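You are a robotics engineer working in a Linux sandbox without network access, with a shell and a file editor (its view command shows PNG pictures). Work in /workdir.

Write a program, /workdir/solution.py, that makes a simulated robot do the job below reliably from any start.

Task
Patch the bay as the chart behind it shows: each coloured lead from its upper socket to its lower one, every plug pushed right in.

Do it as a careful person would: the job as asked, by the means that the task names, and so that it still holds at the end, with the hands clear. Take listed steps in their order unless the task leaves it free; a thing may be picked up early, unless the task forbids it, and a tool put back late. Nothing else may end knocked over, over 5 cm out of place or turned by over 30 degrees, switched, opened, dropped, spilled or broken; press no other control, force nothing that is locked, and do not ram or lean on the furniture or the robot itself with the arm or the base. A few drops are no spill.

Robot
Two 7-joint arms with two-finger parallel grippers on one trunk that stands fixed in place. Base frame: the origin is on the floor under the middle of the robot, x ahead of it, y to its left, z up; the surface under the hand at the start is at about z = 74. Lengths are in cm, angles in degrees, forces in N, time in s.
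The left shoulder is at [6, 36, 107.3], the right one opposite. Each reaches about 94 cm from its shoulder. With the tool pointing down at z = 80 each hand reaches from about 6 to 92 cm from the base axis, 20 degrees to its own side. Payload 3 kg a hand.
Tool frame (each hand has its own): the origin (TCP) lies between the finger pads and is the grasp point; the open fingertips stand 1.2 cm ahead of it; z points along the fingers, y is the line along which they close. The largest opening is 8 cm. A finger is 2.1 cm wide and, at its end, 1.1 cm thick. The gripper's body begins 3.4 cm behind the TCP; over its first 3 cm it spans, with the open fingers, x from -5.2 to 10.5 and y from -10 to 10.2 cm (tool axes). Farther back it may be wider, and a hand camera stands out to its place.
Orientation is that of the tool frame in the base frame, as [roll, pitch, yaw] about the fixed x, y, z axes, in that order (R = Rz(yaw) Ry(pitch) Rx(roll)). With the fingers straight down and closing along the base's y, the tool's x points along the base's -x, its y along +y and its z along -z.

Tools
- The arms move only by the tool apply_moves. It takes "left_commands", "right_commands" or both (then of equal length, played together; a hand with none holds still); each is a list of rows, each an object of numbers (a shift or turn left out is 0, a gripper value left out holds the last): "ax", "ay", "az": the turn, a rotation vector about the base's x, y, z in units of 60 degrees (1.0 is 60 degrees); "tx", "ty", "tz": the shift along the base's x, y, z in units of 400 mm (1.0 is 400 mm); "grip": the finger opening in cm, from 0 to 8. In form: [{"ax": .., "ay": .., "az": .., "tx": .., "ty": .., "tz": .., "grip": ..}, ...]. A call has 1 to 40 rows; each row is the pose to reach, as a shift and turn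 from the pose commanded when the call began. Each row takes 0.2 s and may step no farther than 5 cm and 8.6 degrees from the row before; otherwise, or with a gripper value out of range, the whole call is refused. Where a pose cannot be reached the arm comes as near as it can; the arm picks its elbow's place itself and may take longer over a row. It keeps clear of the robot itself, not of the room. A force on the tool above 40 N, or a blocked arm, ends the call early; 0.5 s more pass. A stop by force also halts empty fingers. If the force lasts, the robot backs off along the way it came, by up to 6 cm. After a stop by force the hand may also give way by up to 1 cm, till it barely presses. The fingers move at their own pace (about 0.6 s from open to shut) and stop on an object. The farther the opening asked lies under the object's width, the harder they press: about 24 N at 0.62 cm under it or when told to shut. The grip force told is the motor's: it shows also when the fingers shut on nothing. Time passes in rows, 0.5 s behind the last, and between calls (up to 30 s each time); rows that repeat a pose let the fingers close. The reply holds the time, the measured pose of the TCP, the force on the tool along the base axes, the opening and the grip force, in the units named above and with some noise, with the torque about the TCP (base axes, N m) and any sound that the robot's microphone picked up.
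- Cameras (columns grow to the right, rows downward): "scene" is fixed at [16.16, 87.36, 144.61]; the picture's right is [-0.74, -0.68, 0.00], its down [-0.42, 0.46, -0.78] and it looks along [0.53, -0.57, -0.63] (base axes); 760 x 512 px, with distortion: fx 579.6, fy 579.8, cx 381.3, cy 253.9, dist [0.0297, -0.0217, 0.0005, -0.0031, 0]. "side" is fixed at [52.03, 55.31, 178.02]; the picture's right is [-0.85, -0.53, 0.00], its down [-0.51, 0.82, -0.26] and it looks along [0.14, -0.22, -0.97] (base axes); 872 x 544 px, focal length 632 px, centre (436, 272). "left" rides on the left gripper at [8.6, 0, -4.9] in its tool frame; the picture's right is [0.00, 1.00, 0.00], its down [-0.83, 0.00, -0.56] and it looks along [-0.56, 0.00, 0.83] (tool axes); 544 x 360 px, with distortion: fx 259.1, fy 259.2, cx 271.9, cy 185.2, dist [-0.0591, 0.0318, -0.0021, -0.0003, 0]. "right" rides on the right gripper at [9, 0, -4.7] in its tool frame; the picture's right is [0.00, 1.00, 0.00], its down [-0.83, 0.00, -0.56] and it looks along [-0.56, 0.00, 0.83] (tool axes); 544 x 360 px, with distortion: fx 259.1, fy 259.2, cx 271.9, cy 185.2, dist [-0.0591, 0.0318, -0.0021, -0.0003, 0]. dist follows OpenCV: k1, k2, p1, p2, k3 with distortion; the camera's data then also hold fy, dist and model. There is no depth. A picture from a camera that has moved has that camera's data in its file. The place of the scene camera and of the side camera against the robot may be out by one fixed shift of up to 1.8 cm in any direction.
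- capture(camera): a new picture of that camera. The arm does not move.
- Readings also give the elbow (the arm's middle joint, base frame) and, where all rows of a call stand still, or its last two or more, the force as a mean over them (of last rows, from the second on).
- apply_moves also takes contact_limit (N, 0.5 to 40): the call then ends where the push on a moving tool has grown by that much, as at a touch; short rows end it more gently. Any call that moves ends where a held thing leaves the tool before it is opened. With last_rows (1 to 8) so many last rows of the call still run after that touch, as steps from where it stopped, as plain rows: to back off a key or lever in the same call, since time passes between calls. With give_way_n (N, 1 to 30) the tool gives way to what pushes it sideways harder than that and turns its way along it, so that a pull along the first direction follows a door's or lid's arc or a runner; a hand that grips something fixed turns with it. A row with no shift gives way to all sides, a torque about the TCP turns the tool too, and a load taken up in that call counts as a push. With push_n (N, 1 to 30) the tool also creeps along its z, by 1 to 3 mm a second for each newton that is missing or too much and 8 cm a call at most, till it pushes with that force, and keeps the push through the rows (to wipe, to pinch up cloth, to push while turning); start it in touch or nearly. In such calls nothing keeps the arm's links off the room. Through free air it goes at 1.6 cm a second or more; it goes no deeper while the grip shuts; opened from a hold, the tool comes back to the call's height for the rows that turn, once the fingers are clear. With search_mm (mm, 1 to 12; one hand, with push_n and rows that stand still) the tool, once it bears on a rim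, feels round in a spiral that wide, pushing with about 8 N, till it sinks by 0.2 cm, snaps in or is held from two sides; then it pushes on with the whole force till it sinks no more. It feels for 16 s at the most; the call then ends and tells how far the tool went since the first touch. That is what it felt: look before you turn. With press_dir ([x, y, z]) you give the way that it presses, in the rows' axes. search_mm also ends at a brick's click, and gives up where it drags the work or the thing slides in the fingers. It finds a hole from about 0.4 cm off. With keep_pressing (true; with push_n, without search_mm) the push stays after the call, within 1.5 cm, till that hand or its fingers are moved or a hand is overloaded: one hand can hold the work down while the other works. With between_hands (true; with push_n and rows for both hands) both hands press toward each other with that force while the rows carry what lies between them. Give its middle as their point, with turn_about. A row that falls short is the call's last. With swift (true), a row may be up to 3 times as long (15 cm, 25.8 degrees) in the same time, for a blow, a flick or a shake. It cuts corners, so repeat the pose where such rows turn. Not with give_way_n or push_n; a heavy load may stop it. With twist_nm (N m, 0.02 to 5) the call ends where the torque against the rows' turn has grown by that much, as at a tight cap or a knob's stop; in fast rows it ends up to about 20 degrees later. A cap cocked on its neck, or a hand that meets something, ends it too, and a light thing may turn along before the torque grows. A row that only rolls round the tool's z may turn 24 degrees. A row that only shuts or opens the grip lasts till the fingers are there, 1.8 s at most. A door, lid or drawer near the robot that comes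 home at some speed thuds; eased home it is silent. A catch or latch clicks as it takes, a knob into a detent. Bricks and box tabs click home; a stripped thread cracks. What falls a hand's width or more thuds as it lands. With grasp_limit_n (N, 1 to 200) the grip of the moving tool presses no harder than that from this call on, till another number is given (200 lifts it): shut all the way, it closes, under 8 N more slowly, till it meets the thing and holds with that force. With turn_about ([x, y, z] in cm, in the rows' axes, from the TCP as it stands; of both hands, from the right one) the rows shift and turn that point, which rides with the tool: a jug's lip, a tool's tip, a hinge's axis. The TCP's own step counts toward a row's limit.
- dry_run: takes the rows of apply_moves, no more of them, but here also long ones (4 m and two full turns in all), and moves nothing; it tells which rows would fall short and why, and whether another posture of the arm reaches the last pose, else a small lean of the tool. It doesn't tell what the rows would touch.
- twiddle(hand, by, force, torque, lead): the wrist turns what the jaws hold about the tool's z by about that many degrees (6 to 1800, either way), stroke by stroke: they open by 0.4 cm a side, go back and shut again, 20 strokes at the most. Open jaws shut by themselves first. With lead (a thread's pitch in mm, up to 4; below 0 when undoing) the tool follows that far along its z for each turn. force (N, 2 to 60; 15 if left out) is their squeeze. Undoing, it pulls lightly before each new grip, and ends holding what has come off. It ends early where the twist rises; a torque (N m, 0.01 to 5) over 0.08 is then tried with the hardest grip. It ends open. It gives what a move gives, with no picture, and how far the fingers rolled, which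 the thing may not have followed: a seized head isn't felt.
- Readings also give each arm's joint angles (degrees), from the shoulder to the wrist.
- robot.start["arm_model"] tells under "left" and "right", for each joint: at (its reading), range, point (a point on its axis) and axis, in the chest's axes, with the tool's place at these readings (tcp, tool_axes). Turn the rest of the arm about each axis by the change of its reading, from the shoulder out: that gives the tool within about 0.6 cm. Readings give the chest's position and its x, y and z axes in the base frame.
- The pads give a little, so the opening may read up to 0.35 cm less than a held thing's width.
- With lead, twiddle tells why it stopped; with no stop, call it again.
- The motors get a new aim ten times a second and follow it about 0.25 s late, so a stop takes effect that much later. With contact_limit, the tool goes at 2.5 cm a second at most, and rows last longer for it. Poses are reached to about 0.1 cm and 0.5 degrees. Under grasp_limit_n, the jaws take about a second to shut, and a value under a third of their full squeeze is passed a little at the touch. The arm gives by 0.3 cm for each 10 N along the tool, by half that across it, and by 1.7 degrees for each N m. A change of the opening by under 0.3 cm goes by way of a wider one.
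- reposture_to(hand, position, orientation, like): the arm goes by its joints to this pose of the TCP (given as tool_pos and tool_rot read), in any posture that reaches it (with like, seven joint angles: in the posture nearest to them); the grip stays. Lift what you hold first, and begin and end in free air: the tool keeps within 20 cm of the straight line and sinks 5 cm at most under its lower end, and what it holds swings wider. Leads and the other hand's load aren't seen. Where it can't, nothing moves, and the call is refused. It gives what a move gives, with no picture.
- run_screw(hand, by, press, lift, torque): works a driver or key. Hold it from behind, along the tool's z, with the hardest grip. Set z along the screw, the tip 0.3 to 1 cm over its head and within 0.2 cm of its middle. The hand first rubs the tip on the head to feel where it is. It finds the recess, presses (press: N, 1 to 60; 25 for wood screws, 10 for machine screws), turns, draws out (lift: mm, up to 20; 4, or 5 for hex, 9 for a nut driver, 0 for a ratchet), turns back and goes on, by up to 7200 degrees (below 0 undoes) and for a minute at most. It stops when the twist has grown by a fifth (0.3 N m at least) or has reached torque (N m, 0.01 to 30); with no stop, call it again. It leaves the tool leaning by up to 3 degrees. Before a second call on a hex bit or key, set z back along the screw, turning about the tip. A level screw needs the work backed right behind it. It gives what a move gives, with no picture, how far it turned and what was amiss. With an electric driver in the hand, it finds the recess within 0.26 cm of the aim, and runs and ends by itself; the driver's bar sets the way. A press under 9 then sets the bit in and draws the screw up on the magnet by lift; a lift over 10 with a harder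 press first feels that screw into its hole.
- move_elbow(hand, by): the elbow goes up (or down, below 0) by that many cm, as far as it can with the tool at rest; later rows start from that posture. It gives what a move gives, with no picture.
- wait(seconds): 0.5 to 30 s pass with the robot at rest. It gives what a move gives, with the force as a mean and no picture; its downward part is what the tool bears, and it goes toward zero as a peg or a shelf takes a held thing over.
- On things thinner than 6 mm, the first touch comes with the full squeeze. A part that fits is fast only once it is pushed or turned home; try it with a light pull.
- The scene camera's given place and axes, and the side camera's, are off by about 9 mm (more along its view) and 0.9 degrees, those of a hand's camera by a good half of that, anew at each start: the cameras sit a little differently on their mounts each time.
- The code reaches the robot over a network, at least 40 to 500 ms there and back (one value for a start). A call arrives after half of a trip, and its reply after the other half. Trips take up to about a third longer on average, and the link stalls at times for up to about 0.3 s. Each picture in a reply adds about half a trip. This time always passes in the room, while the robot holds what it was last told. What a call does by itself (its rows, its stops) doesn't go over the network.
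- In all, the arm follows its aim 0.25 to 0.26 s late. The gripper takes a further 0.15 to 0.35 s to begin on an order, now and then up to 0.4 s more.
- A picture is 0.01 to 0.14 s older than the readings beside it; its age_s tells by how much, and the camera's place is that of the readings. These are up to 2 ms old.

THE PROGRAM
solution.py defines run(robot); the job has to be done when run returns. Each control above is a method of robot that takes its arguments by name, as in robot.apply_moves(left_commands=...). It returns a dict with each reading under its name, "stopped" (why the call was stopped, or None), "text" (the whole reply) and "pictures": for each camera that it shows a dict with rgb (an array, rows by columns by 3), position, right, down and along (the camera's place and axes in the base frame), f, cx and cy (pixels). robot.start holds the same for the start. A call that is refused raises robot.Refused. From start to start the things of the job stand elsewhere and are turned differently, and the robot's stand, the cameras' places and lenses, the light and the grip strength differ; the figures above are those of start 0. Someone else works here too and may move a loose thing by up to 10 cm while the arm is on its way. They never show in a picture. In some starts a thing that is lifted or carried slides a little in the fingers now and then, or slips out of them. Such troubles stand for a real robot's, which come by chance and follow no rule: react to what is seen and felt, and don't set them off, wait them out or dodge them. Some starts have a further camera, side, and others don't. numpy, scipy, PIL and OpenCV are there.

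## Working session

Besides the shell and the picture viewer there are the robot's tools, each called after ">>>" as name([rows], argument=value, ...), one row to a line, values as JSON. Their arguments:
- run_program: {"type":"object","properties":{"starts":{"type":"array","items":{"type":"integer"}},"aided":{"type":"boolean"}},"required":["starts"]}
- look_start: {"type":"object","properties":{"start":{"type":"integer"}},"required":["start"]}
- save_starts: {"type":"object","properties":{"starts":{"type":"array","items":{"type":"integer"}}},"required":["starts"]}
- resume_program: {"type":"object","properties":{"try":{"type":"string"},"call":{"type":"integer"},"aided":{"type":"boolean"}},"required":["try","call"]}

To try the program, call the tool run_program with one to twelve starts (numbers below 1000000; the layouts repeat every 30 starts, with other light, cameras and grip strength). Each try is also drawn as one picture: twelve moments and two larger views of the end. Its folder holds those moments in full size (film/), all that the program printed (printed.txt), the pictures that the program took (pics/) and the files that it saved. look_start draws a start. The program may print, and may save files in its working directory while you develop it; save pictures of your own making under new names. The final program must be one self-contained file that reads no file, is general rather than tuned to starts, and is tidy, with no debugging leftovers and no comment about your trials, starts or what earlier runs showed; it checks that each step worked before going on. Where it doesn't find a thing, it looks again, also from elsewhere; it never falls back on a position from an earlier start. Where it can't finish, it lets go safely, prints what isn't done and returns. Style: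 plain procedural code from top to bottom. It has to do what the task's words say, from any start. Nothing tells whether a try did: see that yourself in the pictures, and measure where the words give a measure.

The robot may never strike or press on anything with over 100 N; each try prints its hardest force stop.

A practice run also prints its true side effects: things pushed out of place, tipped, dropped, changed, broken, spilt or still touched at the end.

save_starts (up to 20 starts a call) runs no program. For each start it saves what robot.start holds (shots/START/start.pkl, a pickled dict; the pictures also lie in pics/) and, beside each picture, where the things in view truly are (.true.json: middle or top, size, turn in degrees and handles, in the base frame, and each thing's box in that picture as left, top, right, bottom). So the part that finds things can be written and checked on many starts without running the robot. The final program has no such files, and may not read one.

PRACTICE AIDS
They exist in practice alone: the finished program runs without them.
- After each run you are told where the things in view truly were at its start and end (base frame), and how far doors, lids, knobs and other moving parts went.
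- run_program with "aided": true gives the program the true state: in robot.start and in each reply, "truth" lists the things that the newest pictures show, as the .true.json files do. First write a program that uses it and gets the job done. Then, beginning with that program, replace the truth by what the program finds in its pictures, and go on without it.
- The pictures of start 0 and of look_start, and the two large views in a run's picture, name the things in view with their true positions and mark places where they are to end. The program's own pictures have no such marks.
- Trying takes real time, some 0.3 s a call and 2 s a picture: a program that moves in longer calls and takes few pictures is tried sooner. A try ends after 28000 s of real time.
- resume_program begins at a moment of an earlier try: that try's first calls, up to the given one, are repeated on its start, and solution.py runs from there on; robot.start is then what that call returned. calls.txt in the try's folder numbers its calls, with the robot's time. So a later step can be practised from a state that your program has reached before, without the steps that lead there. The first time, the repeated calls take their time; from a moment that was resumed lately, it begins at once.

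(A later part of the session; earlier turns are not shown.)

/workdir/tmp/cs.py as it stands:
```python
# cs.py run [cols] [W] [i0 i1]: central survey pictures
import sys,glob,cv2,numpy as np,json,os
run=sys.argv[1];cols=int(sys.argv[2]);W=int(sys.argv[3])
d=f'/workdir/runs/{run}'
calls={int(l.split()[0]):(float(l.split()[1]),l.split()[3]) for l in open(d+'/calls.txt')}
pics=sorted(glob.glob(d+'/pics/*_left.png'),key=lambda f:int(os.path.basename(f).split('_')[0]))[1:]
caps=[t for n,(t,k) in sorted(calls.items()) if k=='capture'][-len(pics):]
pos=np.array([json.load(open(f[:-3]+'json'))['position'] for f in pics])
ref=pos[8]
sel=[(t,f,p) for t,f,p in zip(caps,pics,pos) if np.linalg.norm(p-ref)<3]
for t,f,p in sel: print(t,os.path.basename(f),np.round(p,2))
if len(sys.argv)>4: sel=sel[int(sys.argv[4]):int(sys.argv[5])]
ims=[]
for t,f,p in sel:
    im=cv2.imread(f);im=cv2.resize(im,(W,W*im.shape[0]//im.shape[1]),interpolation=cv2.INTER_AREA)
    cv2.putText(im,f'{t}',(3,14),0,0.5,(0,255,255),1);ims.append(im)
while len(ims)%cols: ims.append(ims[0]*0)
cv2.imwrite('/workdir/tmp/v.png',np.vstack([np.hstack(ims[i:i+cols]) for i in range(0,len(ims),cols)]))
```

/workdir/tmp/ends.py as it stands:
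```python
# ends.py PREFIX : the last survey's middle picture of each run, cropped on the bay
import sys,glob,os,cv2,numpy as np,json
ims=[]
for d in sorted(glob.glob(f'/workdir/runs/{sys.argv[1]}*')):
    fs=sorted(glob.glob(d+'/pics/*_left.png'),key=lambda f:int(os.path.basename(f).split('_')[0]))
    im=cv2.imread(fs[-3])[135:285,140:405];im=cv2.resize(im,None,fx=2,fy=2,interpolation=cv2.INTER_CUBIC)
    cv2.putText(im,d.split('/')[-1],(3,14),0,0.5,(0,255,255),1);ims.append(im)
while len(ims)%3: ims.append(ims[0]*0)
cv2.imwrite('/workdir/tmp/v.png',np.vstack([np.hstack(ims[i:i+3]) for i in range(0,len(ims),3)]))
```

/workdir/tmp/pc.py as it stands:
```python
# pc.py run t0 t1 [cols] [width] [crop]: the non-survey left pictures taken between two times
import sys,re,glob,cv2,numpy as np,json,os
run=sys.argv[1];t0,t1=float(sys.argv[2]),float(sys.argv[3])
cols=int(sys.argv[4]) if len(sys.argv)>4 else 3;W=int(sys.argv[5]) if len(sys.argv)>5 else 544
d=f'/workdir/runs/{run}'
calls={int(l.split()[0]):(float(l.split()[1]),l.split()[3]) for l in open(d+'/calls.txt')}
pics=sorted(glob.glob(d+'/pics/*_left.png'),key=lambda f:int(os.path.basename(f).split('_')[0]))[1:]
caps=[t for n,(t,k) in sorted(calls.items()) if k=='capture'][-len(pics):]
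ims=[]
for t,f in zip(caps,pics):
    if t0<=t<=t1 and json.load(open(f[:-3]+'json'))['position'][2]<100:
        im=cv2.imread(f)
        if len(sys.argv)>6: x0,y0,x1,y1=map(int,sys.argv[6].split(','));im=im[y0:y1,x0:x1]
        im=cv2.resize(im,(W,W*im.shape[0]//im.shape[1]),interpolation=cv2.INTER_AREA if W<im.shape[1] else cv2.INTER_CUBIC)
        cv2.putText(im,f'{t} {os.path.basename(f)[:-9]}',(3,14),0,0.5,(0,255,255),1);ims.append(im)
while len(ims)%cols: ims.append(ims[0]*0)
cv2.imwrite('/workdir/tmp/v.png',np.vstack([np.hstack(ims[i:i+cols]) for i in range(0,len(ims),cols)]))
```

>>> run_program(starts=[30000,30032,30063,30095,30127,30159,30192,30224,30257,30288,30319,30351], aided=false)

```text
start 30000: the program ran to its end; ended at 1298 s after 549 calls; force stops 0; side effects: none; picture: runs/031_start30000/film.png
truly, at the start (base frame, cm): red patch lead middle [72.9, 61.9, 74.3]; red plug middle [82.3, 64.5, 74.7], turned -87.0 degrees; red plug middle [82.5, 60.2, 74.7], turned -87.0 degrees; orange patch lead middle [68.1, 13.4, 74.3]; orange plug middle [77.3, 16.2, 74.7], turned -86.0 degrees; orange plug middle [77.7, 11.9, 74.7], turned -86.0 degrees; yellow patch lead middle [67.1, 39.7, 74.3]; yellow plug middle [76.5, 41.8, 74.7], turned -90.0 degrees; yellow plug middle [76.5, 37.5, 74.7], turned -90.0 degrees; green patch lead middle [67.1, 22.4, 74.3]; green plug middle [76.5, 24.6, 74.7], turned -90.0 degrees; green plug middle [76.5, 20.3, 74.7], turned -90.0 degrees; blue patch lead middle [63.3, 71.3, 74.3]; blue plug middle [73.0, 71.2, 74.7], turned -104.0 degrees; blue plug middle [71.9, 67.1, 74.7], turned -104.0 degrees; purple patch lead middle [66.2, 0.5, 74.3]
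truly, at the end (base frame, cm): red patch lead middle [74.0, 46.2, 76.8]; red plug middle [82.8, 50.0, 81.0], turned -90.0 degrees; red plug middle [82.8, 41.6, 76.8], turned -90.0 degrees; orange patch lead middle [73.8, 47.4, 77.0]; orange plug middle [82.8, 50.0, 76.8], turned -90.0 degrees; orange plug middle [82.8, 45.8, 81.0], turned -90.0 degrees; yellow patch lead middle [73.9, 40.2, 76.8]; yellow plug middle [82.8, 41.6, 81.0], turned -90.0 degrees; yellow plug middle [82.8, 37.4, 76.8], turned -90.0 degrees; green patch lead middle [74.9, 41.0, 76.9]; green plug middle [82.8, 37.4, 81.0], turned -90.0 degrees; green plug middle [82.8, 45.8, 76.8], turned -90.0 degrees; blue patch lead middle [74.3, 29.7, 77.2]; blue plug middle [82.8, 33.2, 81.0], turned -90.0 degrees; blue plug middle [82.8, 29.0, 76.8], turned -90.0 degrees; purple patch lead middle [74.2, 26.7, 77.9]
The bay is patched as the chart shows.

start 30032: the program ran to its end; ended at 1227 s after 529 calls; force stops 0; side effects: none; picture: runs/031_start30032/film.png
truly, at the start (base frame, cm): red patch lead middle [70.9, 58.5, 74.3]; red plug middle [80.0, 62.0, 74.7], turned -82.0 degrees; red plug middle [80.6, 57.7, 74.7], turned -82.0 degrees; orange patch lead middle [70.9, 13.1, 74.3]; orange plug middle [80.6, 13.2, 74.7], turned -102.0 degrees; orange plug middle [79.7, 9.0, 74.7], turned -102.0 degrees; yellow patch lead middle [67.0, 39.7, 74.3]; yellow plug middle [76.5, 41.8, 74.7], turned -90.0 degrees; yellow plug middle [76.5, 37.5, 74.7], turned -90.0 degrees; green patch lead middle [66.8, 24.8, 74.3]; green plug middle [76.3, 22.8, 74.7], turned -115.0 degrees; green plug middle [74.5, 18.9, 74.7], turned -115.0 degrees; blue patch lead middle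 [75.2, 67.0, 74.3]; blue plug middle [84.6, 69.2, 74.7], turned -90.0 degrees; blue plug middle [84.6, 64.9, 74.7], turned -90.0 degrees; purple patch lead middle [62.3, 4.6, 74.3]
truly, at the end (base frame, cm): red patch lead middle [74.0, 46.3, 76.8]; red plug middle [82.8, 50.1, 81.0], turned -90.0 degrees; red plug middle [82.8, 41.7, 76.8], turned -90.0 degrees; orange patch lead middle [73.8, 47.4, 77.0]; orange plug middle [82.8, 50.1, 76.8], turned -90.0 degrees; orange plug middle [82.8, 45.9, 81.0], turned -90.0 degrees; yellow patch lead middle [73.9, 40.3, 76.9]; yellow plug middle [82.8, 41.7, 81.0], turned -90.0 degrees; yellow plug middle [82.8, 37.5, 76.8], turned -90.0 degrees; green patch lead middle [74.3, 41.2, 77.6]; green plug middle [82.8, 37.5, 81.0], turned -90.0 degrees; green plug middle [82.8, 45.8, 76.8], turned -90.0 degrees; blue patch lead middle [73.9, 29.7, 77.3]; blue plug middle [82.8, 33.3, 81.0], turned -90.0 degrees; blue plug middle [82.8, 29.1, 76.8], turned -90.0 degrees; purple patch lead middle [74.1, 26.8, 77.5]
The bay is patched as the chart shows.

start 30063: the program ran to its end; ended at 1337 s after 592 calls; force stops 0; side effects: none; picture: runs/031_start30063/film.png
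truly, at the start (base frame, cm): red patch lead middle [67.1, 56.8, 74.3]; red plug middle [76.5, 59.0, 74.7], turned -90.0 degrees; red plug middle [76.5, 54.7, 74.7], turned -90.0 degrees; orange patch lead middle [67.0, 13.9, 74.3]; orange plug middle [76.5, 16.0, 74.7], turned -90.0 degrees; orange plug middle [76.5, 11.7, 74.7], turned -90.0 degrees; yellow patch lead middle [66.3, 40.5, 74.3]; yellow plug middle [75.9, 41.7, 74.7], turned -96.0 degrees; yellow plug middle [75.5, 37.4, 74.7], turned -96.0 degrees; green patch lead middle [67.1, 22.4, 74.3]; green plug middle [76.5, 24.6, 74.7], turned -90.0 degrees; green plug middle [76.5, 20.3, 74.7], turned -90.0 degrees; blue patch lead middle [68.6, 62.9, 74.3]; blue plug middle [77.0, 67.7, 74.7], turned -73.0 degrees; blue plug middle [78.2, 63.5, 74.7], turned -73.0 degrees; purple patch lead middle [66.1, 5.2, 74.3]
truly, at the end (base frame, cm): red patch lead middle [74.1, 46.1, 76.6]; red plug middle [82.8, 50.0, 81.0], turned -90.0 degrees; red plug middle [82.8, 41.6, 76.8], turned -90.0 degrees; orange patch lead middle [73.8, 47.4, 77.0]; orange plug middle [82.8, 50.0, 76.8], turned -90.0 degrees; orange plug middle [82.8, 45.8, 81.0], turned -90.0 degrees; yellow patch lead middle [73.9, 40.2, 76.9]; yellow plug middle [82.8, 41.6, 81.0], turned -90.0 degrees; yellow plug middle [82.8, 37.4, 76.8], turned -90.0 degrees; green patch lead middle [74.3, 40.9, 77.9]; green plug middle [82.8, 37.4, 81.0], turned -90.0 degrees; green plug middle [82.8, 45.8, 76.8], turned -90.0 degrees; blue patch lead middle [74.0, 29.5, 77.2]; blue plug middle [82.8, 33.2, 81.0], turned -90.0 degrees; blue plug middle [82.8, 29.0, 76.8], turned -90.0 degrees; purple patch lead middle [74.2, 26.7, 77.4]
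The bay is patched as the chart shows.

start 30095: the program ran to its end; ended at 1415 s after 570 calls; force stops 0; side effects: none; picture: runs/031_start30095/film.png
truly, at the start (base frame, cm): red patch lead middle [68.4, 57.0, 74.3]; red plug middle [77.7, 59.5, 74.7], turned -88.0 degrees; red plug middle [77.9, 55.2, 74.7], turned -88.0 degrees; orange patch lead middle [67.0, 13.9, 74.3]; orange plug middle [76.5, 16.0, 74.7], turned -90.0 degrees; orange plug middle [76.5, 11.7, 74.7], turned -90.0 degrees; yellow patch lead middle [67.0, 39.7, 74.3]; yellow plug middle [76.5, 41.8, 74.7], turned -90.0 degrees; yellow plug middle [76.5, 37.5, 74.7], turned -90.0 degrees; green patch lead middle [67.0, 22.4, 74.3]; green plug middle [76.5, 24.6, 74.7], turned -90.0 degrees; green plug middle [76.5, 20.3, 74.7], turned -90.0 degrees; blue patch lead middle [73.7, 61.8, 74.3]; blue plug middle [81.6, 65.7, 74.7], turned -61.0 degrees; blue plug middle [83.6, 61.9, 74.7], turned -62.0 degrees; purple patch lead middle [69.4, 2.1, 74.3]
truly, at the end (base frame, cm): red patch lead middle [74.0, 46.3, 76.8]; red plug middle [82.8, 50.0, 81.0], turned -90.0 degrees; red plug middle [82.8, 41.7, 76.8], turned -90.0 degrees; orange patch lead middle [73.8, 47.4, 77.0]; orange plug middle [82.8, 50.1, 76.8], turned -90.0 degrees; orange plug middle [82.8, 45.8, 81.0], turned -90.0 degrees; yellow patch lead middle [73.9, 40.2, 76.8]; yellow plug middle [82.8, 41.7, 81.0], turned -90.0 degrees; yellow plug middle [82.8, 37.4, 76.8], turned -90.0 degrees; green patch lead middle [75.0, 41.0, 76.8]; green plug middle [82.8, 37.5, 81.0], turned -90.0 degrees; green plug middle [82.8, 45.8, 76.8], turned -90.0 degrees; blue patch lead middle [74.7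, 33.8, 77.0]; blue plug middle [82.8, 33.3, 81.0], turned -90.0 degrees; blue plug middle [82.8, 29.0, 76.8], turned -90.0 degrees; purple patch lead middle [74.5, 26.7, 77.4]
The bay is patched as the chart shows.

start 30127: the program ran to its end; ended at 1458 s after 577 calls; force stops 0; side effects: none; picture: runs/031_start30127/film.png
truly, at the start (base frame, cm): red patch lead middle [67.0, 56.9, 74.3]; red plug middle [76.5, 59.0, 74.7], turned -90.0 degrees; red plug middle [76.5, 54.7, 74.7], turned -90.0 degrees; orange patch lead middle [75.0, 11.7, 74.3]; orange plug middle [84.4, 9.2, 74.7], turned -118.0 degrees; orange plug middle [82.3, 5.4, 74.7], turned -118.0 degrees; yellow patch lead middle [67.0, 39.7, 74.3]; yellow plug middle [76.5, 41.8, 74.7], turned -90.0 degrees; yellow plug middle [76.5, 37.5, 74.7], turned -90.0 degrees; green patch lead middle [67.2, 20.3, 74.3]; green plug middle [76.4, 23.5, 74.7], turned -84.0 degrees; green plug middle [76.8, 19.2, 74.7], turned -84.0 degrees; blue patch lead middle [68.6, 67.5, 74.3]; blue plug middle [77.8, 70.8, 74.7], turned -83.0 degrees; blue plug middle [78.3, 66.5, 74.7], turned -83.0 degrees; purple patch lead middle [63.6, 0.1, 74.3]
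truly, at the end (base frame, cm): red patch lead middle [73.8, 46.1, 77.2]; red plug middle [82.8, 50.1, 81.0], turned -90.0 degrees; red plug middle [82.8, 41.7, 76.8], turned -90.0 degrees; orange patch lead middle [74.5, 46.8, 77.2]; orange plug middle [82.8, 45.9, 81.0], turned -91.0 degrees; orange plug middle [82.8, 50.0, 76.8], turned -90.0 degrees; yellow patch lead middle [74.4, 40.6, 76.9]; yellow plug middle [82.8, 37.5, 76.8], turned -90.0 degrees; yellow plug middle [82.8, 41.6, 81.0], turned -90.0 degrees; green patch lead middle [73.8, 41.3, 77.4]; green plug middle [82.8, 45.9, 76.8], turned -90.0 degrees; green plug middle [82.8, 37.5, 81.0], turned -90.0 degrees; blue patch lead middle [73.7, 31.6, 77.2]; blue plug middle [82.8, 33.3, 81.0], turned -90.0 degrees; blue plug middle [82.8, 29.1, 76.8], turned -90.0 degrees; purple patch lead middle [74.1, 27.6, 77.2]
The bay is patched as the chart shows.

start 30159: the program ran to its end; ended at 1364 s after 571 calls; force stops 0; side effects: none; picture: runs/031_start30159/film.png
truly, at the start (base frame, cm): red patch lead middle [70.5, 58.6, 74.3]; red plug middle [79.8, 61.3, 74.7], turned -87.0 degrees; red plug middle [80.1, 57.0, 74.7], turned -87.0 degrees; orange patch lead middle [67.0, 13.9, 74.3]; orange plug middle [76.5, 16.0, 74.7], turned -90.0 degrees; orange plug middle [76.5, 11.7, 74.7], turned -90.0 degrees; yellow patch lead middle [67.1, 39.7, 74.3]; yellow plug middle [76.5, 41.8, 74.7], turned -90.0 degrees; yellow plug middle [76.5, 37.5, 74.7], turned -90.0 degrees; green patch lead middle [67.1, 22.4, 74.3]; green plug middle [76.5, 24.6, 74.7], turned -90.0 degrees; green plug middle [76.5, 20.3, 74.7], turned -90.0 degrees; blue patch lead middle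 [70.5, 73.2, 74.3]; blue plug middle [80.1, 71.6, 74.7], turned -113.0 degrees; blue plug middle [78.4, 67.6, 74.7], turned -113.0 degrees; purple patch lead middle [72.7, 3.1, 74.3]
truly, at the end (base frame, cm): red patch lead middle [73.9, 46.2, 76.9]; red plug middle [82.8, 50.0, 81.0], turned -90.0 degrees; red plug middle [82.8, 41.6, 76.8], turned -90.0 degrees; orange patch lead middle [73.8, 47.4, 77.0]; orange plug middle [82.8, 50.0, 76.8], turned -90.0 degrees; orange plug middle [82.8, 45.8, 81.0], turned -90.0 degrees; yellow patch lead middle [73.9, 40.3, 76.9]; yellow plug middle [82.8, 41.6, 81.0], turned -90.0 degrees; yellow plug middle [82.8, 37.4, 76.8], turned -90.0 degrees; green patch lead middle [74.4, 41.2, 77.6]; green plug middle [82.8, 37.4, 81.0], turned -90.0 degrees; green plug middle [82.8, 45.8, 76.8], turned -90.0 degrees; blue patch lead middle [74.0, 29.6, 77.2]; blue plug middle [82.8, 33.2, 81.0], turned -90.0 degrees; blue plug middle [82.8, 29.0, 76.8], turned -90.0 degrees; purple patch lead middle [74.0, 27.0, 77.6]
The bay is patched as the chart shows.

start 30192: the program ran to its end; ended at 2610 s after 1237 calls; force stops 0; side effects: patch white a on the floor; patch white b on the floor; picture: runs/031_start30192/film.png
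truly, at the start (base frame, cm): red patch lead middle [67.0, 56.9, 74.5]; red plug middle [76.4, 59.0, 74.7], turned -90.0 degrees; red plug middle [76.5, 54.7, 74.7], turned -90.0 degrees; orange patch lead middle [69.6, 11.5, 74.5]; orange plug middle [78.9, 14.4, 74.7], turned -84.0 degrees; orange plug middle [79.2, 9.8, 74.7], turned -89.0 degrees; yellow patch lead middle [67.0, 39.7, 74.3]; yellow plug middle [76.5, 41.8, 74.7], turned -90.0 degrees; yellow plug middle [76.5, 37.5, 74.7], turned -90.0 degrees; green patch lead middle [65.9, 22.6, 74.3]; green plug middle [75.2, 25.3, 74.7], turned -87.0 degrees; green plug middle [75.4, 21.0, 74.7], turned -87.0 degrees; blue patch lead middle [67.7, 62.9, 74.5]; blue plug middle [74.0, 70.5, 74.7], turned -51.0 degrees; blue plug middle [76.3, 66.9, 74.7], turned -53.0 degrees; purple patch lead middle [75.7, 7.0, 74.3]
truly, at the end (base frame, cm): red patch lead middle [73.9, 46.5, 77.1]; red plug middle [82.7, 50.1, 81.0], turned -90.0 degrees; red plug middle [82.7, 41.7, 76.8], turned -90.0 degrees; orange patch lead middle [74.0, 47.0, 76.7]; orange plug middle [82.8, 50.1, 76.8], turned -90.0 degrees; orange plug middle [82.8, 45.9, 81.0], turned -90.0 degrees; yellow patch lead middle [73.9, 40.4, 76.8]; yellow plug middle [82.8, 41.7, 81.0], turned -90.0 degrees; yellow plug middle [82.8, 37.5, 76.8], turned -90.0 degrees; green patch lead middle [66.0, 45.6, 75.5]; green plug middle [54.6, 45.4, 68.4], turned -70.0 degrees; green plug middle [81.8, 45.9, 76.8], turned -90.0 degrees; blue patch lead middle [74.1, 29.4, 77.2]; blue plug middle [82.8, 33.3, 81.0], turned -90.0 degrees; blue plug middle [82.8, 29.1, 76.8], turned -90.0 degrees; purple patch lead middle [73.7, 26.4, 77.3]
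Not done: the lower socket 2 from the left has no plug pushed right in.
Not done: the lower socket 8 from the left has no plug pushed right in.
Not done: the upper socket 4 from the left has no plug pushed right in.
Not done: the upper socket 7 from the left has no plug pushed right in.

start 30224: the program ran to its end; ended at 1447 s after 599 calls; force stops 0; side effects: none; picture: runs/031_start30224/film.png
truly, at the start (base frame, cm): red patch lead middle [75.3, 63.7, 74.3]; red plug middle [84.8, 65.7, 74.7], turned -91.0 degrees; red plug middle [84.7, 61.4, 74.7], turned -91.0 degrees; orange patch lead middle [67.2, 12.7, 74.4]; orange plug middle [76.4, 16.3, 74.7], turned -79.0 degrees; orange plug middle [76.7, 11.9, 74.7], turned -84.0 degrees; yellow patch lead middle [67.1, 39.7, 74.3]; yellow plug middle [76.5, 41.8, 74.7], turned -90.0 degrees; yellow plug middle [76.5, 37.5, 74.7], turned -90.0 degrees; green patch lead middle [67.1, 22.4, 74.3]; green plug middle [76.5, 24.6, 74.7], turned -90.0 degrees; green plug middle [76.5, 20.3, 74.7], turned -90.0 degrees; blue patch lead middle [65.6, 70.0, 74.3]; blue plug middle [75.2, 71.3, 74.7], turned -95.0 degrees; blue plug middle [74.8, 67.0, 74.7], turned -95.0 degrees; purple patch lead middle [74.8, 10.1, 74.9]
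truly, at the end (base frame, cm): red patch lead middle [73.8, 45.7, 77.3]; red plug middle [82.8, 50.0, 81.0], turned -90.0 degrees; red plug middle [82.8, 41.6, 76.8], turned -90.0 degrees; orange patch lead middle [73.8, 47.8, 77.7]; orange plug middle [82.8, 45.8, 81.0], turned -90.0 degrees; orange plug middle [82.8, 50.0, 76.8], turned -90.0 degrees; yellow patch lead middle [73.8, 40.2, 76.9]; yellow plug middle [82.8, 41.6, 81.0], turned -90.0 degrees; yellow plug middle [82.8, 37.4, 76.8], turned -90.0 degrees; green patch lead middle [74.8, 41.0, 77.1]; green plug middle [82.8, 37.4, 81.0], turned -90.0 degrees; green plug middle [82.8, 45.8, 76.8], turned -90.0 degrees; blue patch lead middle [73.9, 29.9, 77.1]; blue plug middle [82.8, 33.2, 81.0], turned -90.0 degrees; blue plug middle [82.8, 29.0, 76.8], turned -90.0 degrees; purple patch lead middle [73.7, 27.5, 77.7]
The bay is patched as the chart shows.

start 30257: the program ran to its end; ended at 1424 s after 560 calls; force stops 0; side effects: none; picture: runs/031_start30257/film.png
truly, at the start (base frame, cm): red patch lead middle [69.0, 56.0, 74.3]; red plug middle [77.7, 60.3, 74.7], turned -76.0 degrees; red plug middle [78.7, 56.2, 74.7], turned -76.0 degrees; orange patch lead middle [67.0, 13.9, 74.3]; orange plug middle [76.5, 16.0, 74.7], turned -90.0 degrees; orange plug middle [76.5, 11.7, 74.7], turned -90.0 degrees; yellow patch lead middle [66.5, 35.4, 74.3]; yellow plug middle [74.8, 40.3, 74.7], turned -72.0 degrees; yellow plug middle [76.1, 36.2, 74.7], turned -72.0 degrees; green patch lead middle [67.0, 22.4, 74.3]; green plug middle [76.5, 24.6, 74.7], turned -90.0 degrees; green plug middle [76.5, 20.3, 74.7], turned -90.0 degrees; blue patch lead middle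 [68.3, 68.9, 74.3]; blue plug middle [77.4, 72.1, 74.7], turned -83.0 degrees; blue plug middle [77.9, 67.8, 74.7], turned -83.0 degrees; purple patch lead middle [73.7, -0.1, 74.3]
truly, at the end (base frame, cm): red patch lead middle [74.0, 46.3, 76.7]; red plug middle [82.8, 50.1, 81.0], turned -90.0 degrees; red plug middle [82.8, 41.7, 76.8], turned -90.0 degrees; orange patch lead middle [73.8, 47.4, 77.0]; orange plug middle [82.8, 50.1, 76.8], turned -90.0 degrees; orange plug middle [82.8, 45.9, 81.0], turned -90.0 degrees; yellow patch lead middle [74.0, 40.1, 76.7]; yellow plug middle [82.8, 41.7, 81.0], turned -90.0 degrees; yellow plug middle [82.8, 37.5, 76.8], turned -90.0 degrees; green patch lead middle [74.6, 40.8, 77.2]; green plug middle [82.8, 37.5, 81.0], turned -90.0 degrees; green plug middle [82.8, 45.8, 76.8], turned -90.0 degrees; blue patch lead middle [73.9, 29.6, 77.3]; blue plug middle [82.8, 33.3, 81.0], turned -90.0 degrees; blue plug middle [82.8, 29.1, 76.8], turned -90.0 degrees; purple patch lead middle [74.1, 27.0, 77.5]
The bay is patched as the chart shows.

start 30288: the program ran to its end; ended at 1566 s after 605 calls; force stops 0; side effects: none; picture: runs/031_start30288/film.png
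truly, at the start (base frame, cm): red patch lead middle [73.9, 56.9, 74.3]; red plug middle [81.4, 63.0, 74.7], turned -63.0 degrees; red plug middle [83.3, 59.1, 74.7], turned -63.0 degrees; orange patch lead middle [75.6, 9.4, 74.3]; orange plug middle [85.2, 8.2, 74.7], turned -110.0 degrees; orange plug middle [83.7, 4.1, 74.7], turned -110.0 degrees; yellow patch lead middle [67.1, 39.7, 74.3]; yellow plug middle [76.5, 41.8, 74.7], turned -90.0 degrees; yellow plug middle [76.5, 37.5, 74.7], turned -90.0 degrees; green patch lead middle [65.3, 22.5, 74.3]; green plug middle [74.5, 25.4, 74.7], turned -86.0 degrees; green plug middle [74.9, 21.1, 74.7], turned -86.0 degrees; blue patch lead middle [62.9, 72.3, 74.3]; blue plug middle [71.9, 68.8, 74.7], turned -124.0 degrees; blue plug middle [69.4, 65.2, 74.7], turned -124.0 degrees; purple patch lead middle [64.1, 0.7, 74.3]
truly, at the end (base frame, cm): red patch lead middle [74.2, 46.4, 76.5]; red plug middle [82.8, 50.0, 81.0], turned -90.0 degrees; red plug middle [82.8, 41.6, 76.8], turned -90.0 degrees; orange patch lead middle [73.9, 47.3, 76.8]; orange plug middle [82.8, 50.0, 76.8], turned -90.0 degrees; orange plug middle [82.8, 45.8, 81.0], turned -90.0 degrees; yellow patch lead middle [73.8, 40.2, 76.9]; yellow plug middle [82.8, 41.6, 81.0], turned -90.0 degrees; yellow plug middle [82.8, 37.4, 76.8], turned -90.0 degrees; green patch lead middle [74.6, 40.9, 77.2]; green plug middle [82.8, 37.4, 81.0], turned -90.0 degrees; green plug middle [82.8, 45.8, 76.8], turned -90.0 degrees; blue patch lead middle [73.6, 31.4, 77.6]; blue plug middle [82.8, 33.2, 81.0], turned -90.0 degrees; blue plug middle [82.8, 29.0, 76.8], turned -90.0 degrees; purple patch lead middle [73.9, 27.1, 77.7]
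The bay is patched as the chart shows.

start 30319: the program ran to its end; ended at 1240 s after 552 calls; force stops 0; side effects: none; picture: runs/031_start30319/film.png
truly, at the start (base frame, cm): red patch lead middle [73.8, 61.8, 74.3]; red plug middle [83.4, 63.6, 74.7], turned -112.0 degrees; red plug middle [81.8, 59.6, 74.7], turned -112.0 degrees; orange patch lead middle [69.3, 14.4, 74.3]; orange plug middle [79.0, 14.0, 74.7], turned -105.0 degrees; orange plug middle [77.9, 9.9, 74.7], turned -105.0 degrees; yellow patch lead middle [67.0, 39.7, 74.3]; yellow plug middle [76.5, 41.8, 74.7], turned -90.0 degrees; yellow plug middle [76.5, 37.5, 74.7], turned -90.0 degrees; green patch lead middle [65.8, 24.6, 74.3]; green plug middle [75.5, 25.5, 74.7], turned -97.0 degrees; green plug middle [74.9, 21.2, 74.7], turned -97.0 degrees; blue patch lead middle [64.7, 64.0, 74.3]; blue plug middle [73.6, 67.9, 74.7], turned -79.0 degrees; blue plug middle [74.4, 63.6, 74.7], turned -79.0 degrees; purple patch lead middle [66.5, 8.7, 74.3]
truly, at the end (base frame, cm): red patch lead middle [74.7, 44.9, 76.6]; red plug middle [82.8, 50.1, 81.0], turned -90.0 degrees; red plug middle [82.8, 41.7, 76.8], turned -90.0 degrees; orange patch lead middle [73.8, 47.4, 77.0]; orange plug middle [82.8, 50.1, 76.8], turned -90.0 degrees; orange plug middle [82.8, 45.8, 81.0], turned -90.0 degrees; yellow patch lead middle [73.8, 40.1, 77.1]; yellow plug middle [82.8, 41.7, 81.0], turned -90.0 degrees; yellow plug middle [82.8, 37.5, 76.8], turned -90.0 degrees; green patch lead middle [75.0, 40.5, 76.9]; green plug middle [82.8, 37.5, 81.0], turned -90.0 degrees; green plug middle [82.8, 45.8, 76.8], turned -90.0 degrees; blue patch lead middle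 [74.1, 29.3, 77.7]; blue plug middle [82.8, 33.3, 81.0], turned -90.0 degrees; blue plug middle [82.8, 29.0, 76.8], turned -90.0 degrees; purple patch lead middle [74.0, 27.2, 77.3]
The bay is patched as the chart shows.

start 30351: the program ran to its end; ended at 1847 s after 751 calls; force stops 0; side effects: none; picture: runs/031_start30351/film.png
truly, at the start (base frame, cm): red patch lead middle [67.0, 56.9, 74.3]; red plug middle [76.5, 59.0, 74.7], turned -90.0 degrees; red plug middle [76.5, 54.7, 74.7], turned -90.0 degrees; orange patch lead middle [73.1, 19.7, 74.8]; orange plug middle [80.3, 14.6, 74.8], turned 65.0 degrees; orange plug middle [78.9, 12.3, 74.7], turned 29.0 degrees; yellow patch lead middle [67.0, 39.7, 74.3]; yellow plug middle [76.5, 41.8, 74.7], turned -90.0 degrees; yellow plug middle [76.5, 37.5, 74.7], turned -90.0 degrees; green patch lead middle [67.2, 21.3, 74.4]; green plug middle [76.5, 24.4, 74.7], turned -83.0 degrees; green plug middle [76.5, 21.2, 74.7], turned -78.0 degrees; blue patch lead middle [70.2, 63.4, 74.3]; blue plug middle [78.0, 69.2, 74.7], turned -66.0 degrees; blue plug middle [79.7, 65.3, 74.7], turned -66.0 degrees; purple patch lead middle [64.0, 7.2, 74.3]
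truly, at the end (base frame, cm): red patch lead middle [74.1, 46.3, 76.6]; red plug middle [82.8, 50.1, 81.0], turned -90.0 degrees; red plug middle [82.8, 41.7, 76.8], turned -90.0 degrees; orange patch lead middle [74.0, 47.6, 77.1]; orange plug middle [82.8, 45.9, 81.0], turned 90.0 degrees; orange plug middle [82.8, 50.1, 76.8], turned 90.0 degrees; yellow patch lead middle [73.9, 40.2, 76.9]; yellow plug middle [82.8, 41.7, 81.0], turned -90.0 degrees; yellow plug middle [82.8, 37.5, 76.8], turned -90.0 degrees; green patch lead middle [74.5, 40.5, 77.3]; green plug middle [82.8, 37.5, 81.0], turned 90.0 degrees; green plug middle [82.8, 45.8, 76.8], turned 90.0 degrees; blue patch lead middle [74.1, 29.2, 77.6]; blue plug middle [82.8, 33.3, 81.0], turned -90.0 degrees; blue plug middle [82.8, 29.1, 76.8], turned -90.0 degrees; purple patch lead middle [74.1, 27.0, 77.2]
The bay is patched as the chart shows.
```

```bash
cd /workdir; cmp solution.py keep/final_v8.py && echo v8; python3 tmp/ends.py 031; cp tmp/v.png tmp/v_ends.png; python3 tmp/cs.py 031_start30192 5 360 0 30 | awk '{printf "%s ", $1}'
```

```text
v8
27.5 115.9 203.0 287.2 353.7 436.1 523.7 595.0 664.1 698.6 764.1 802.5 840.1 905.4 968.9 1038.8 1094.7 1111.2 1177.0 1224.1 1288.0 1336.9 1388.3 1457.6 1522.6 1616.8 1657.8 1720.0 1809.2 1867.8 1880.6 1893.4 1908.9 1921.1 1934.4 1948.0 1961.1 1975.0 1988.9 2045.0 2081.8 2119.2 2164.9 2201.3 2245.8 2283.4 2321.5 2365.9 2404.1 2439.8 2483.0 2528.3 2541.3 2554.3 2567.4 2579.8 2593.0 2606.2 
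```

View /workdir/tmp/v.png

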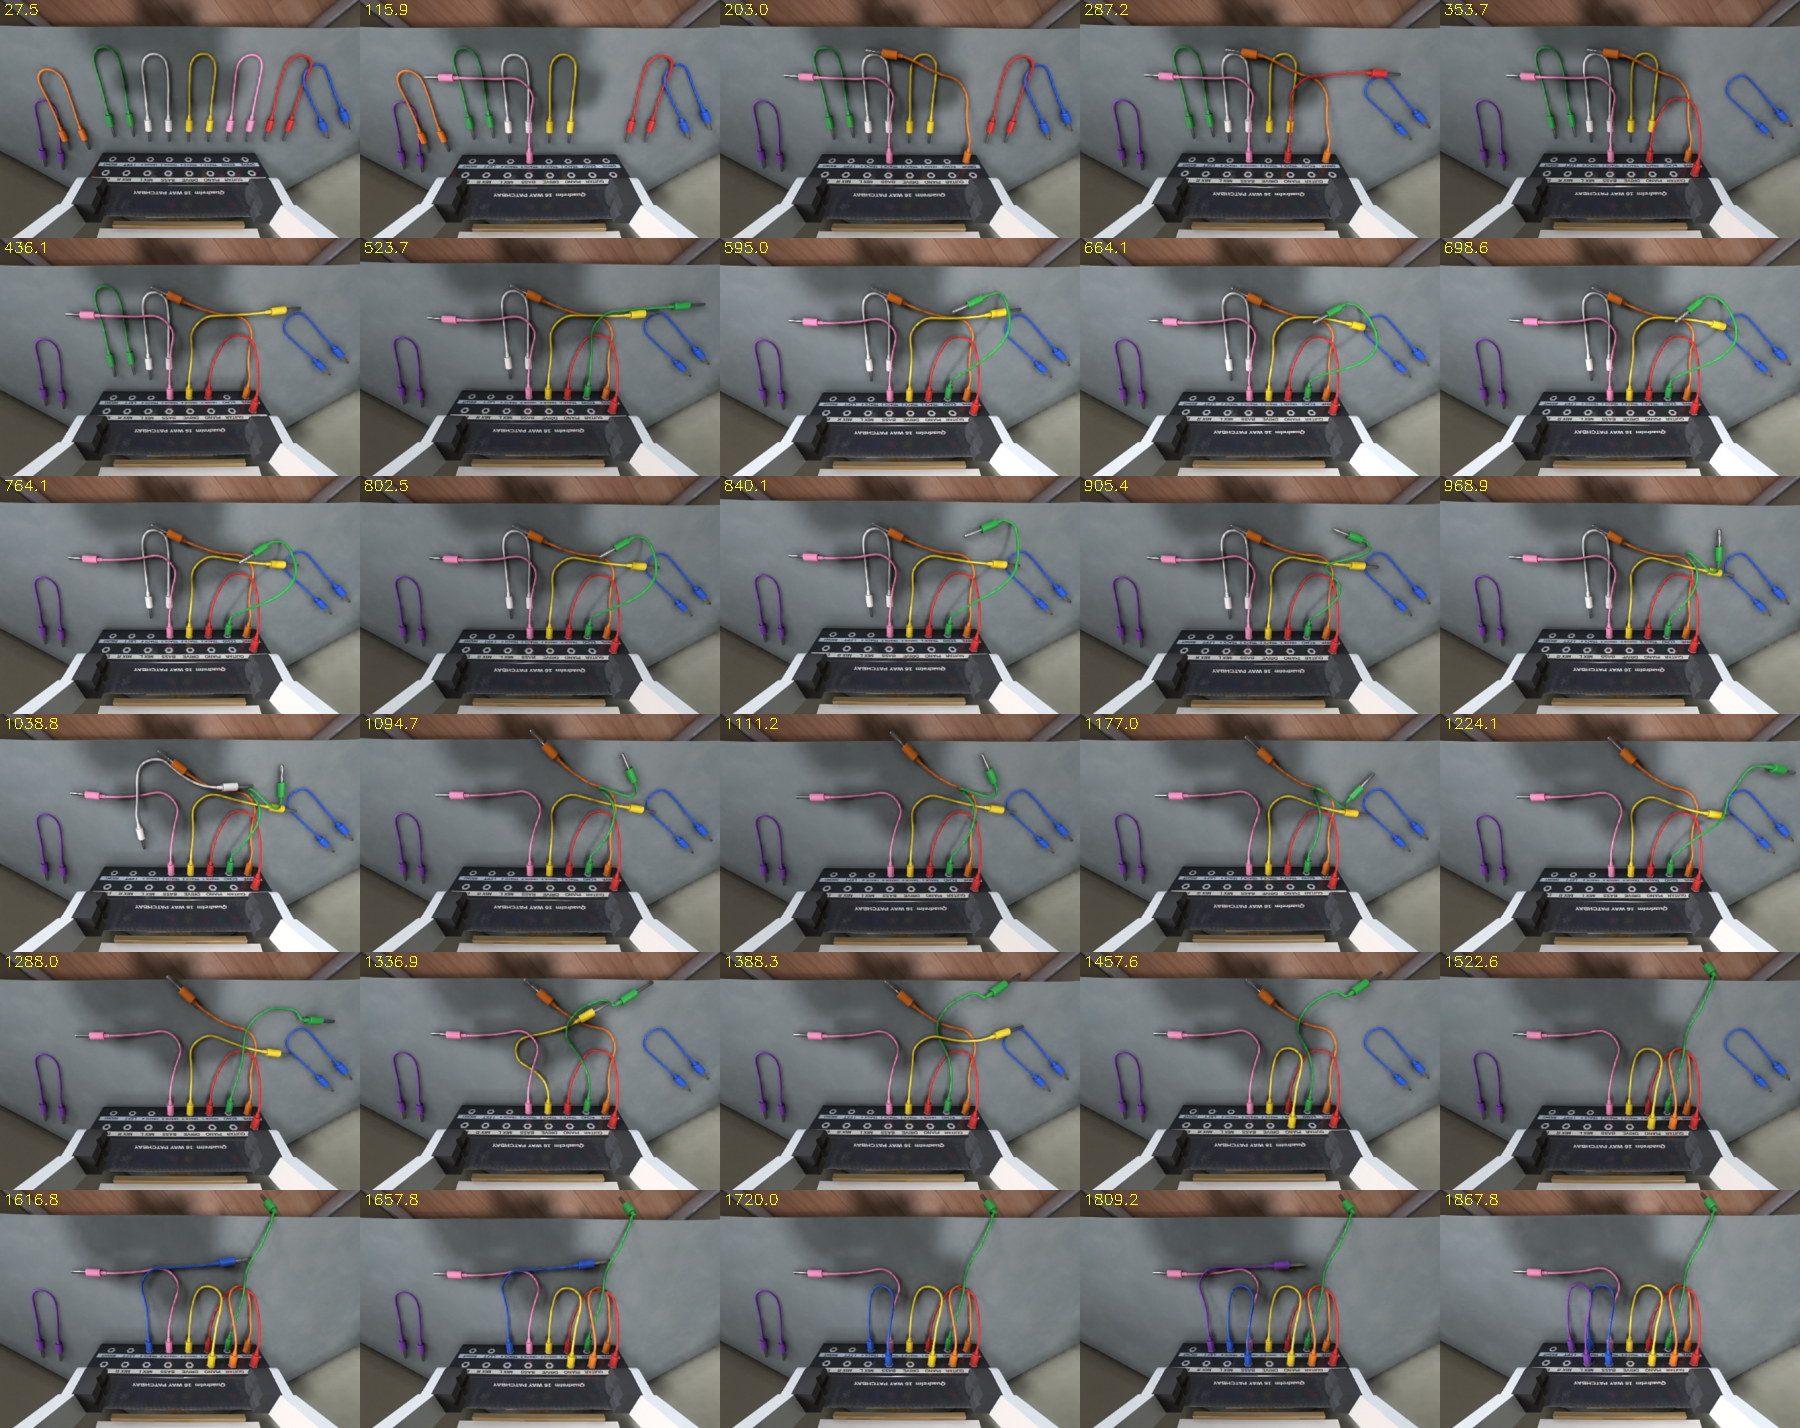

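View /workdir/tmp/v_ends.png

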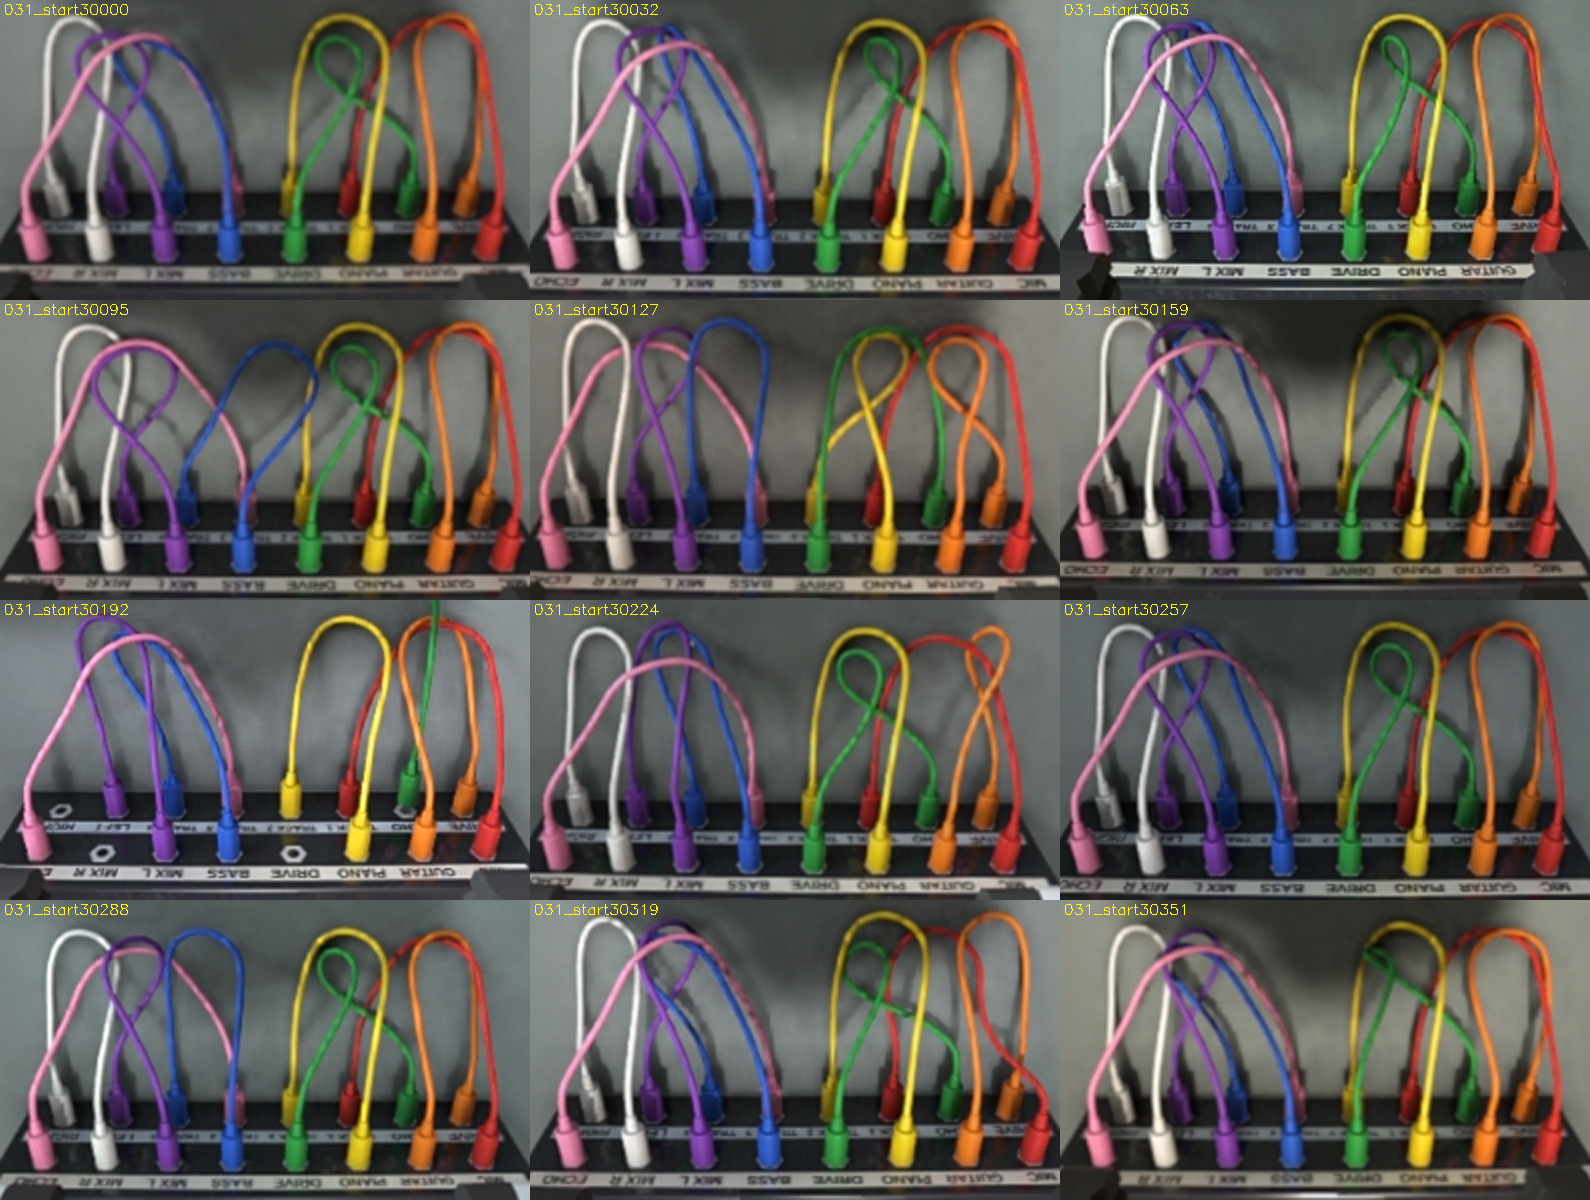

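```bash
cd /workdir; awk '$2>520 && $2<1115' runs/031_start30192/calls.txt | awk '{printf "%s%.1f%s ", ($4=="capture"?"":""), $2-p, ($4=="capture"?"c["int($2)"]":($4=="wait"?"W":"")); p=$2}'; echo; python3 tmp/pc.py 031_start30192 520 1115 4 420; ls runs/031_start30192/film
```

```text
521.7 0.1c[521] 1.8 0.1c[523] 1.7 0.1c[525] 1.8 0.1c[527] 12.3 0.1c[539] 4.0 3.4 2.0 0.0c[549] 4.0 1.3 1.1 13.6 0.8 5.4 5.4 3.2 1.5 2.0 3.6 0.1c[591] 1.8 0.2c[593] 1.7 0.1c[595] 1.9 0.1c[597] 2.1 0.1c[599] 12.1 0.1c[611] 4.0 2.6 0.1c[618] 4.1 1.4 1.0 10.2 1.7 0.8 5.4 5.4 3.3 1.6 2.6 3.0 0.1c[658] 2.6 0.3c[661] 2.4 0.1c[664] 1.8 0.1c[666] 2.0 0.1c[668] 13.4 2.4 0.1c[684] 4.7 2.6 3.4 0.1c[694] 1.8 0.1c[696] 1.9 0.0c[698] 1.9 0.0c[700] 1.9 0.1c[702] 11.3 0.1c[713] 3.9 2.7 0.1c[720] 3.9 1.4 1.2 10.4 1.6 0.8 5.4 5.4 3.2 1.2 2.5 2.5 0.1c[760] 1.9 0.1c[762] 1.8 0.1c[764] 1.7 0.1c[765] 1.8 0.1c[767] 12.8 0.1c[780] 3.9 2.6 0.1c[787] 3.7 1.2 1.4 2.4 2.8 0.1c[798] 1.8 0.1c[800] 1.6 0.1c[802] 1.8 0.1c[804] 1.9 0.1c[806] 9.7 0.1c[816] 3.8 2.4 0.1c[822] 3.9 1.6 1.4 2.4 4.3 0.1c[836] 1.9 0.0c[838] 1.9 0.1c[840] 1.6 0.1c[841] 1.8 0.1c[843] 12.2 0.1c[856] 4.2 2.7 0.0c[862] 3.8 1.2 1.2 9.8 1.6 0.8 5.4 5.4 2.8 1.0 2.6 3.0 0.1c[901] 1.8 0.1c[903] 1.8 0.1c[905] 1.7 0.1c[907] 1.8 0.1c[909] 9.8 0.0c[918] 4.1 2.6 0.1c[925] 3.9 1.4 1.2 10.6 0.8 5.4 5.5 2.7 1.2 2.6 4.2 0.1c[965] 1.8 0.1c[967] 1.6 0.1c[968] 2.0 0.1c[971] 1.9 0.1c[973] 11.0 2.6 0.1c[986] 4.0 1.2 1.1 14.4 1.7 2.8 3.6W 5.4 2.2 3.4 2.4 1.2 2.6 2.2 0.1c[1035] 1.8 0.1c[1036] 1.8 0.1c[1038] 1.9 0.0c[1040] 1.9 0.1c[1042] 11.3 0.1c[1054] 4.0 2.4 0.1c[1060] 4.8 1.9 1.2 6.1 0.8 5.6 2.3 1.0 2.5 3.7 0.0c[1090] 1.9 0.3c[1092] 1.9 0.1c[1094] 1.9 0.1c[1096] 1.9 0.1c[1098] 8.3 0.1c[1107] 2.0 0.1c[1109] 1.9 0.1c[1111] 1.8 0.1c[1113] 1.8 
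00_0s.png
01_74s.png
02_143s.png
03_259s.png
04_414s.png
05_648s.png
06_892s.png
07_1173s.png
08_1449s.png
09_1786s.png
10_2203s.png
11_2610s.png
```

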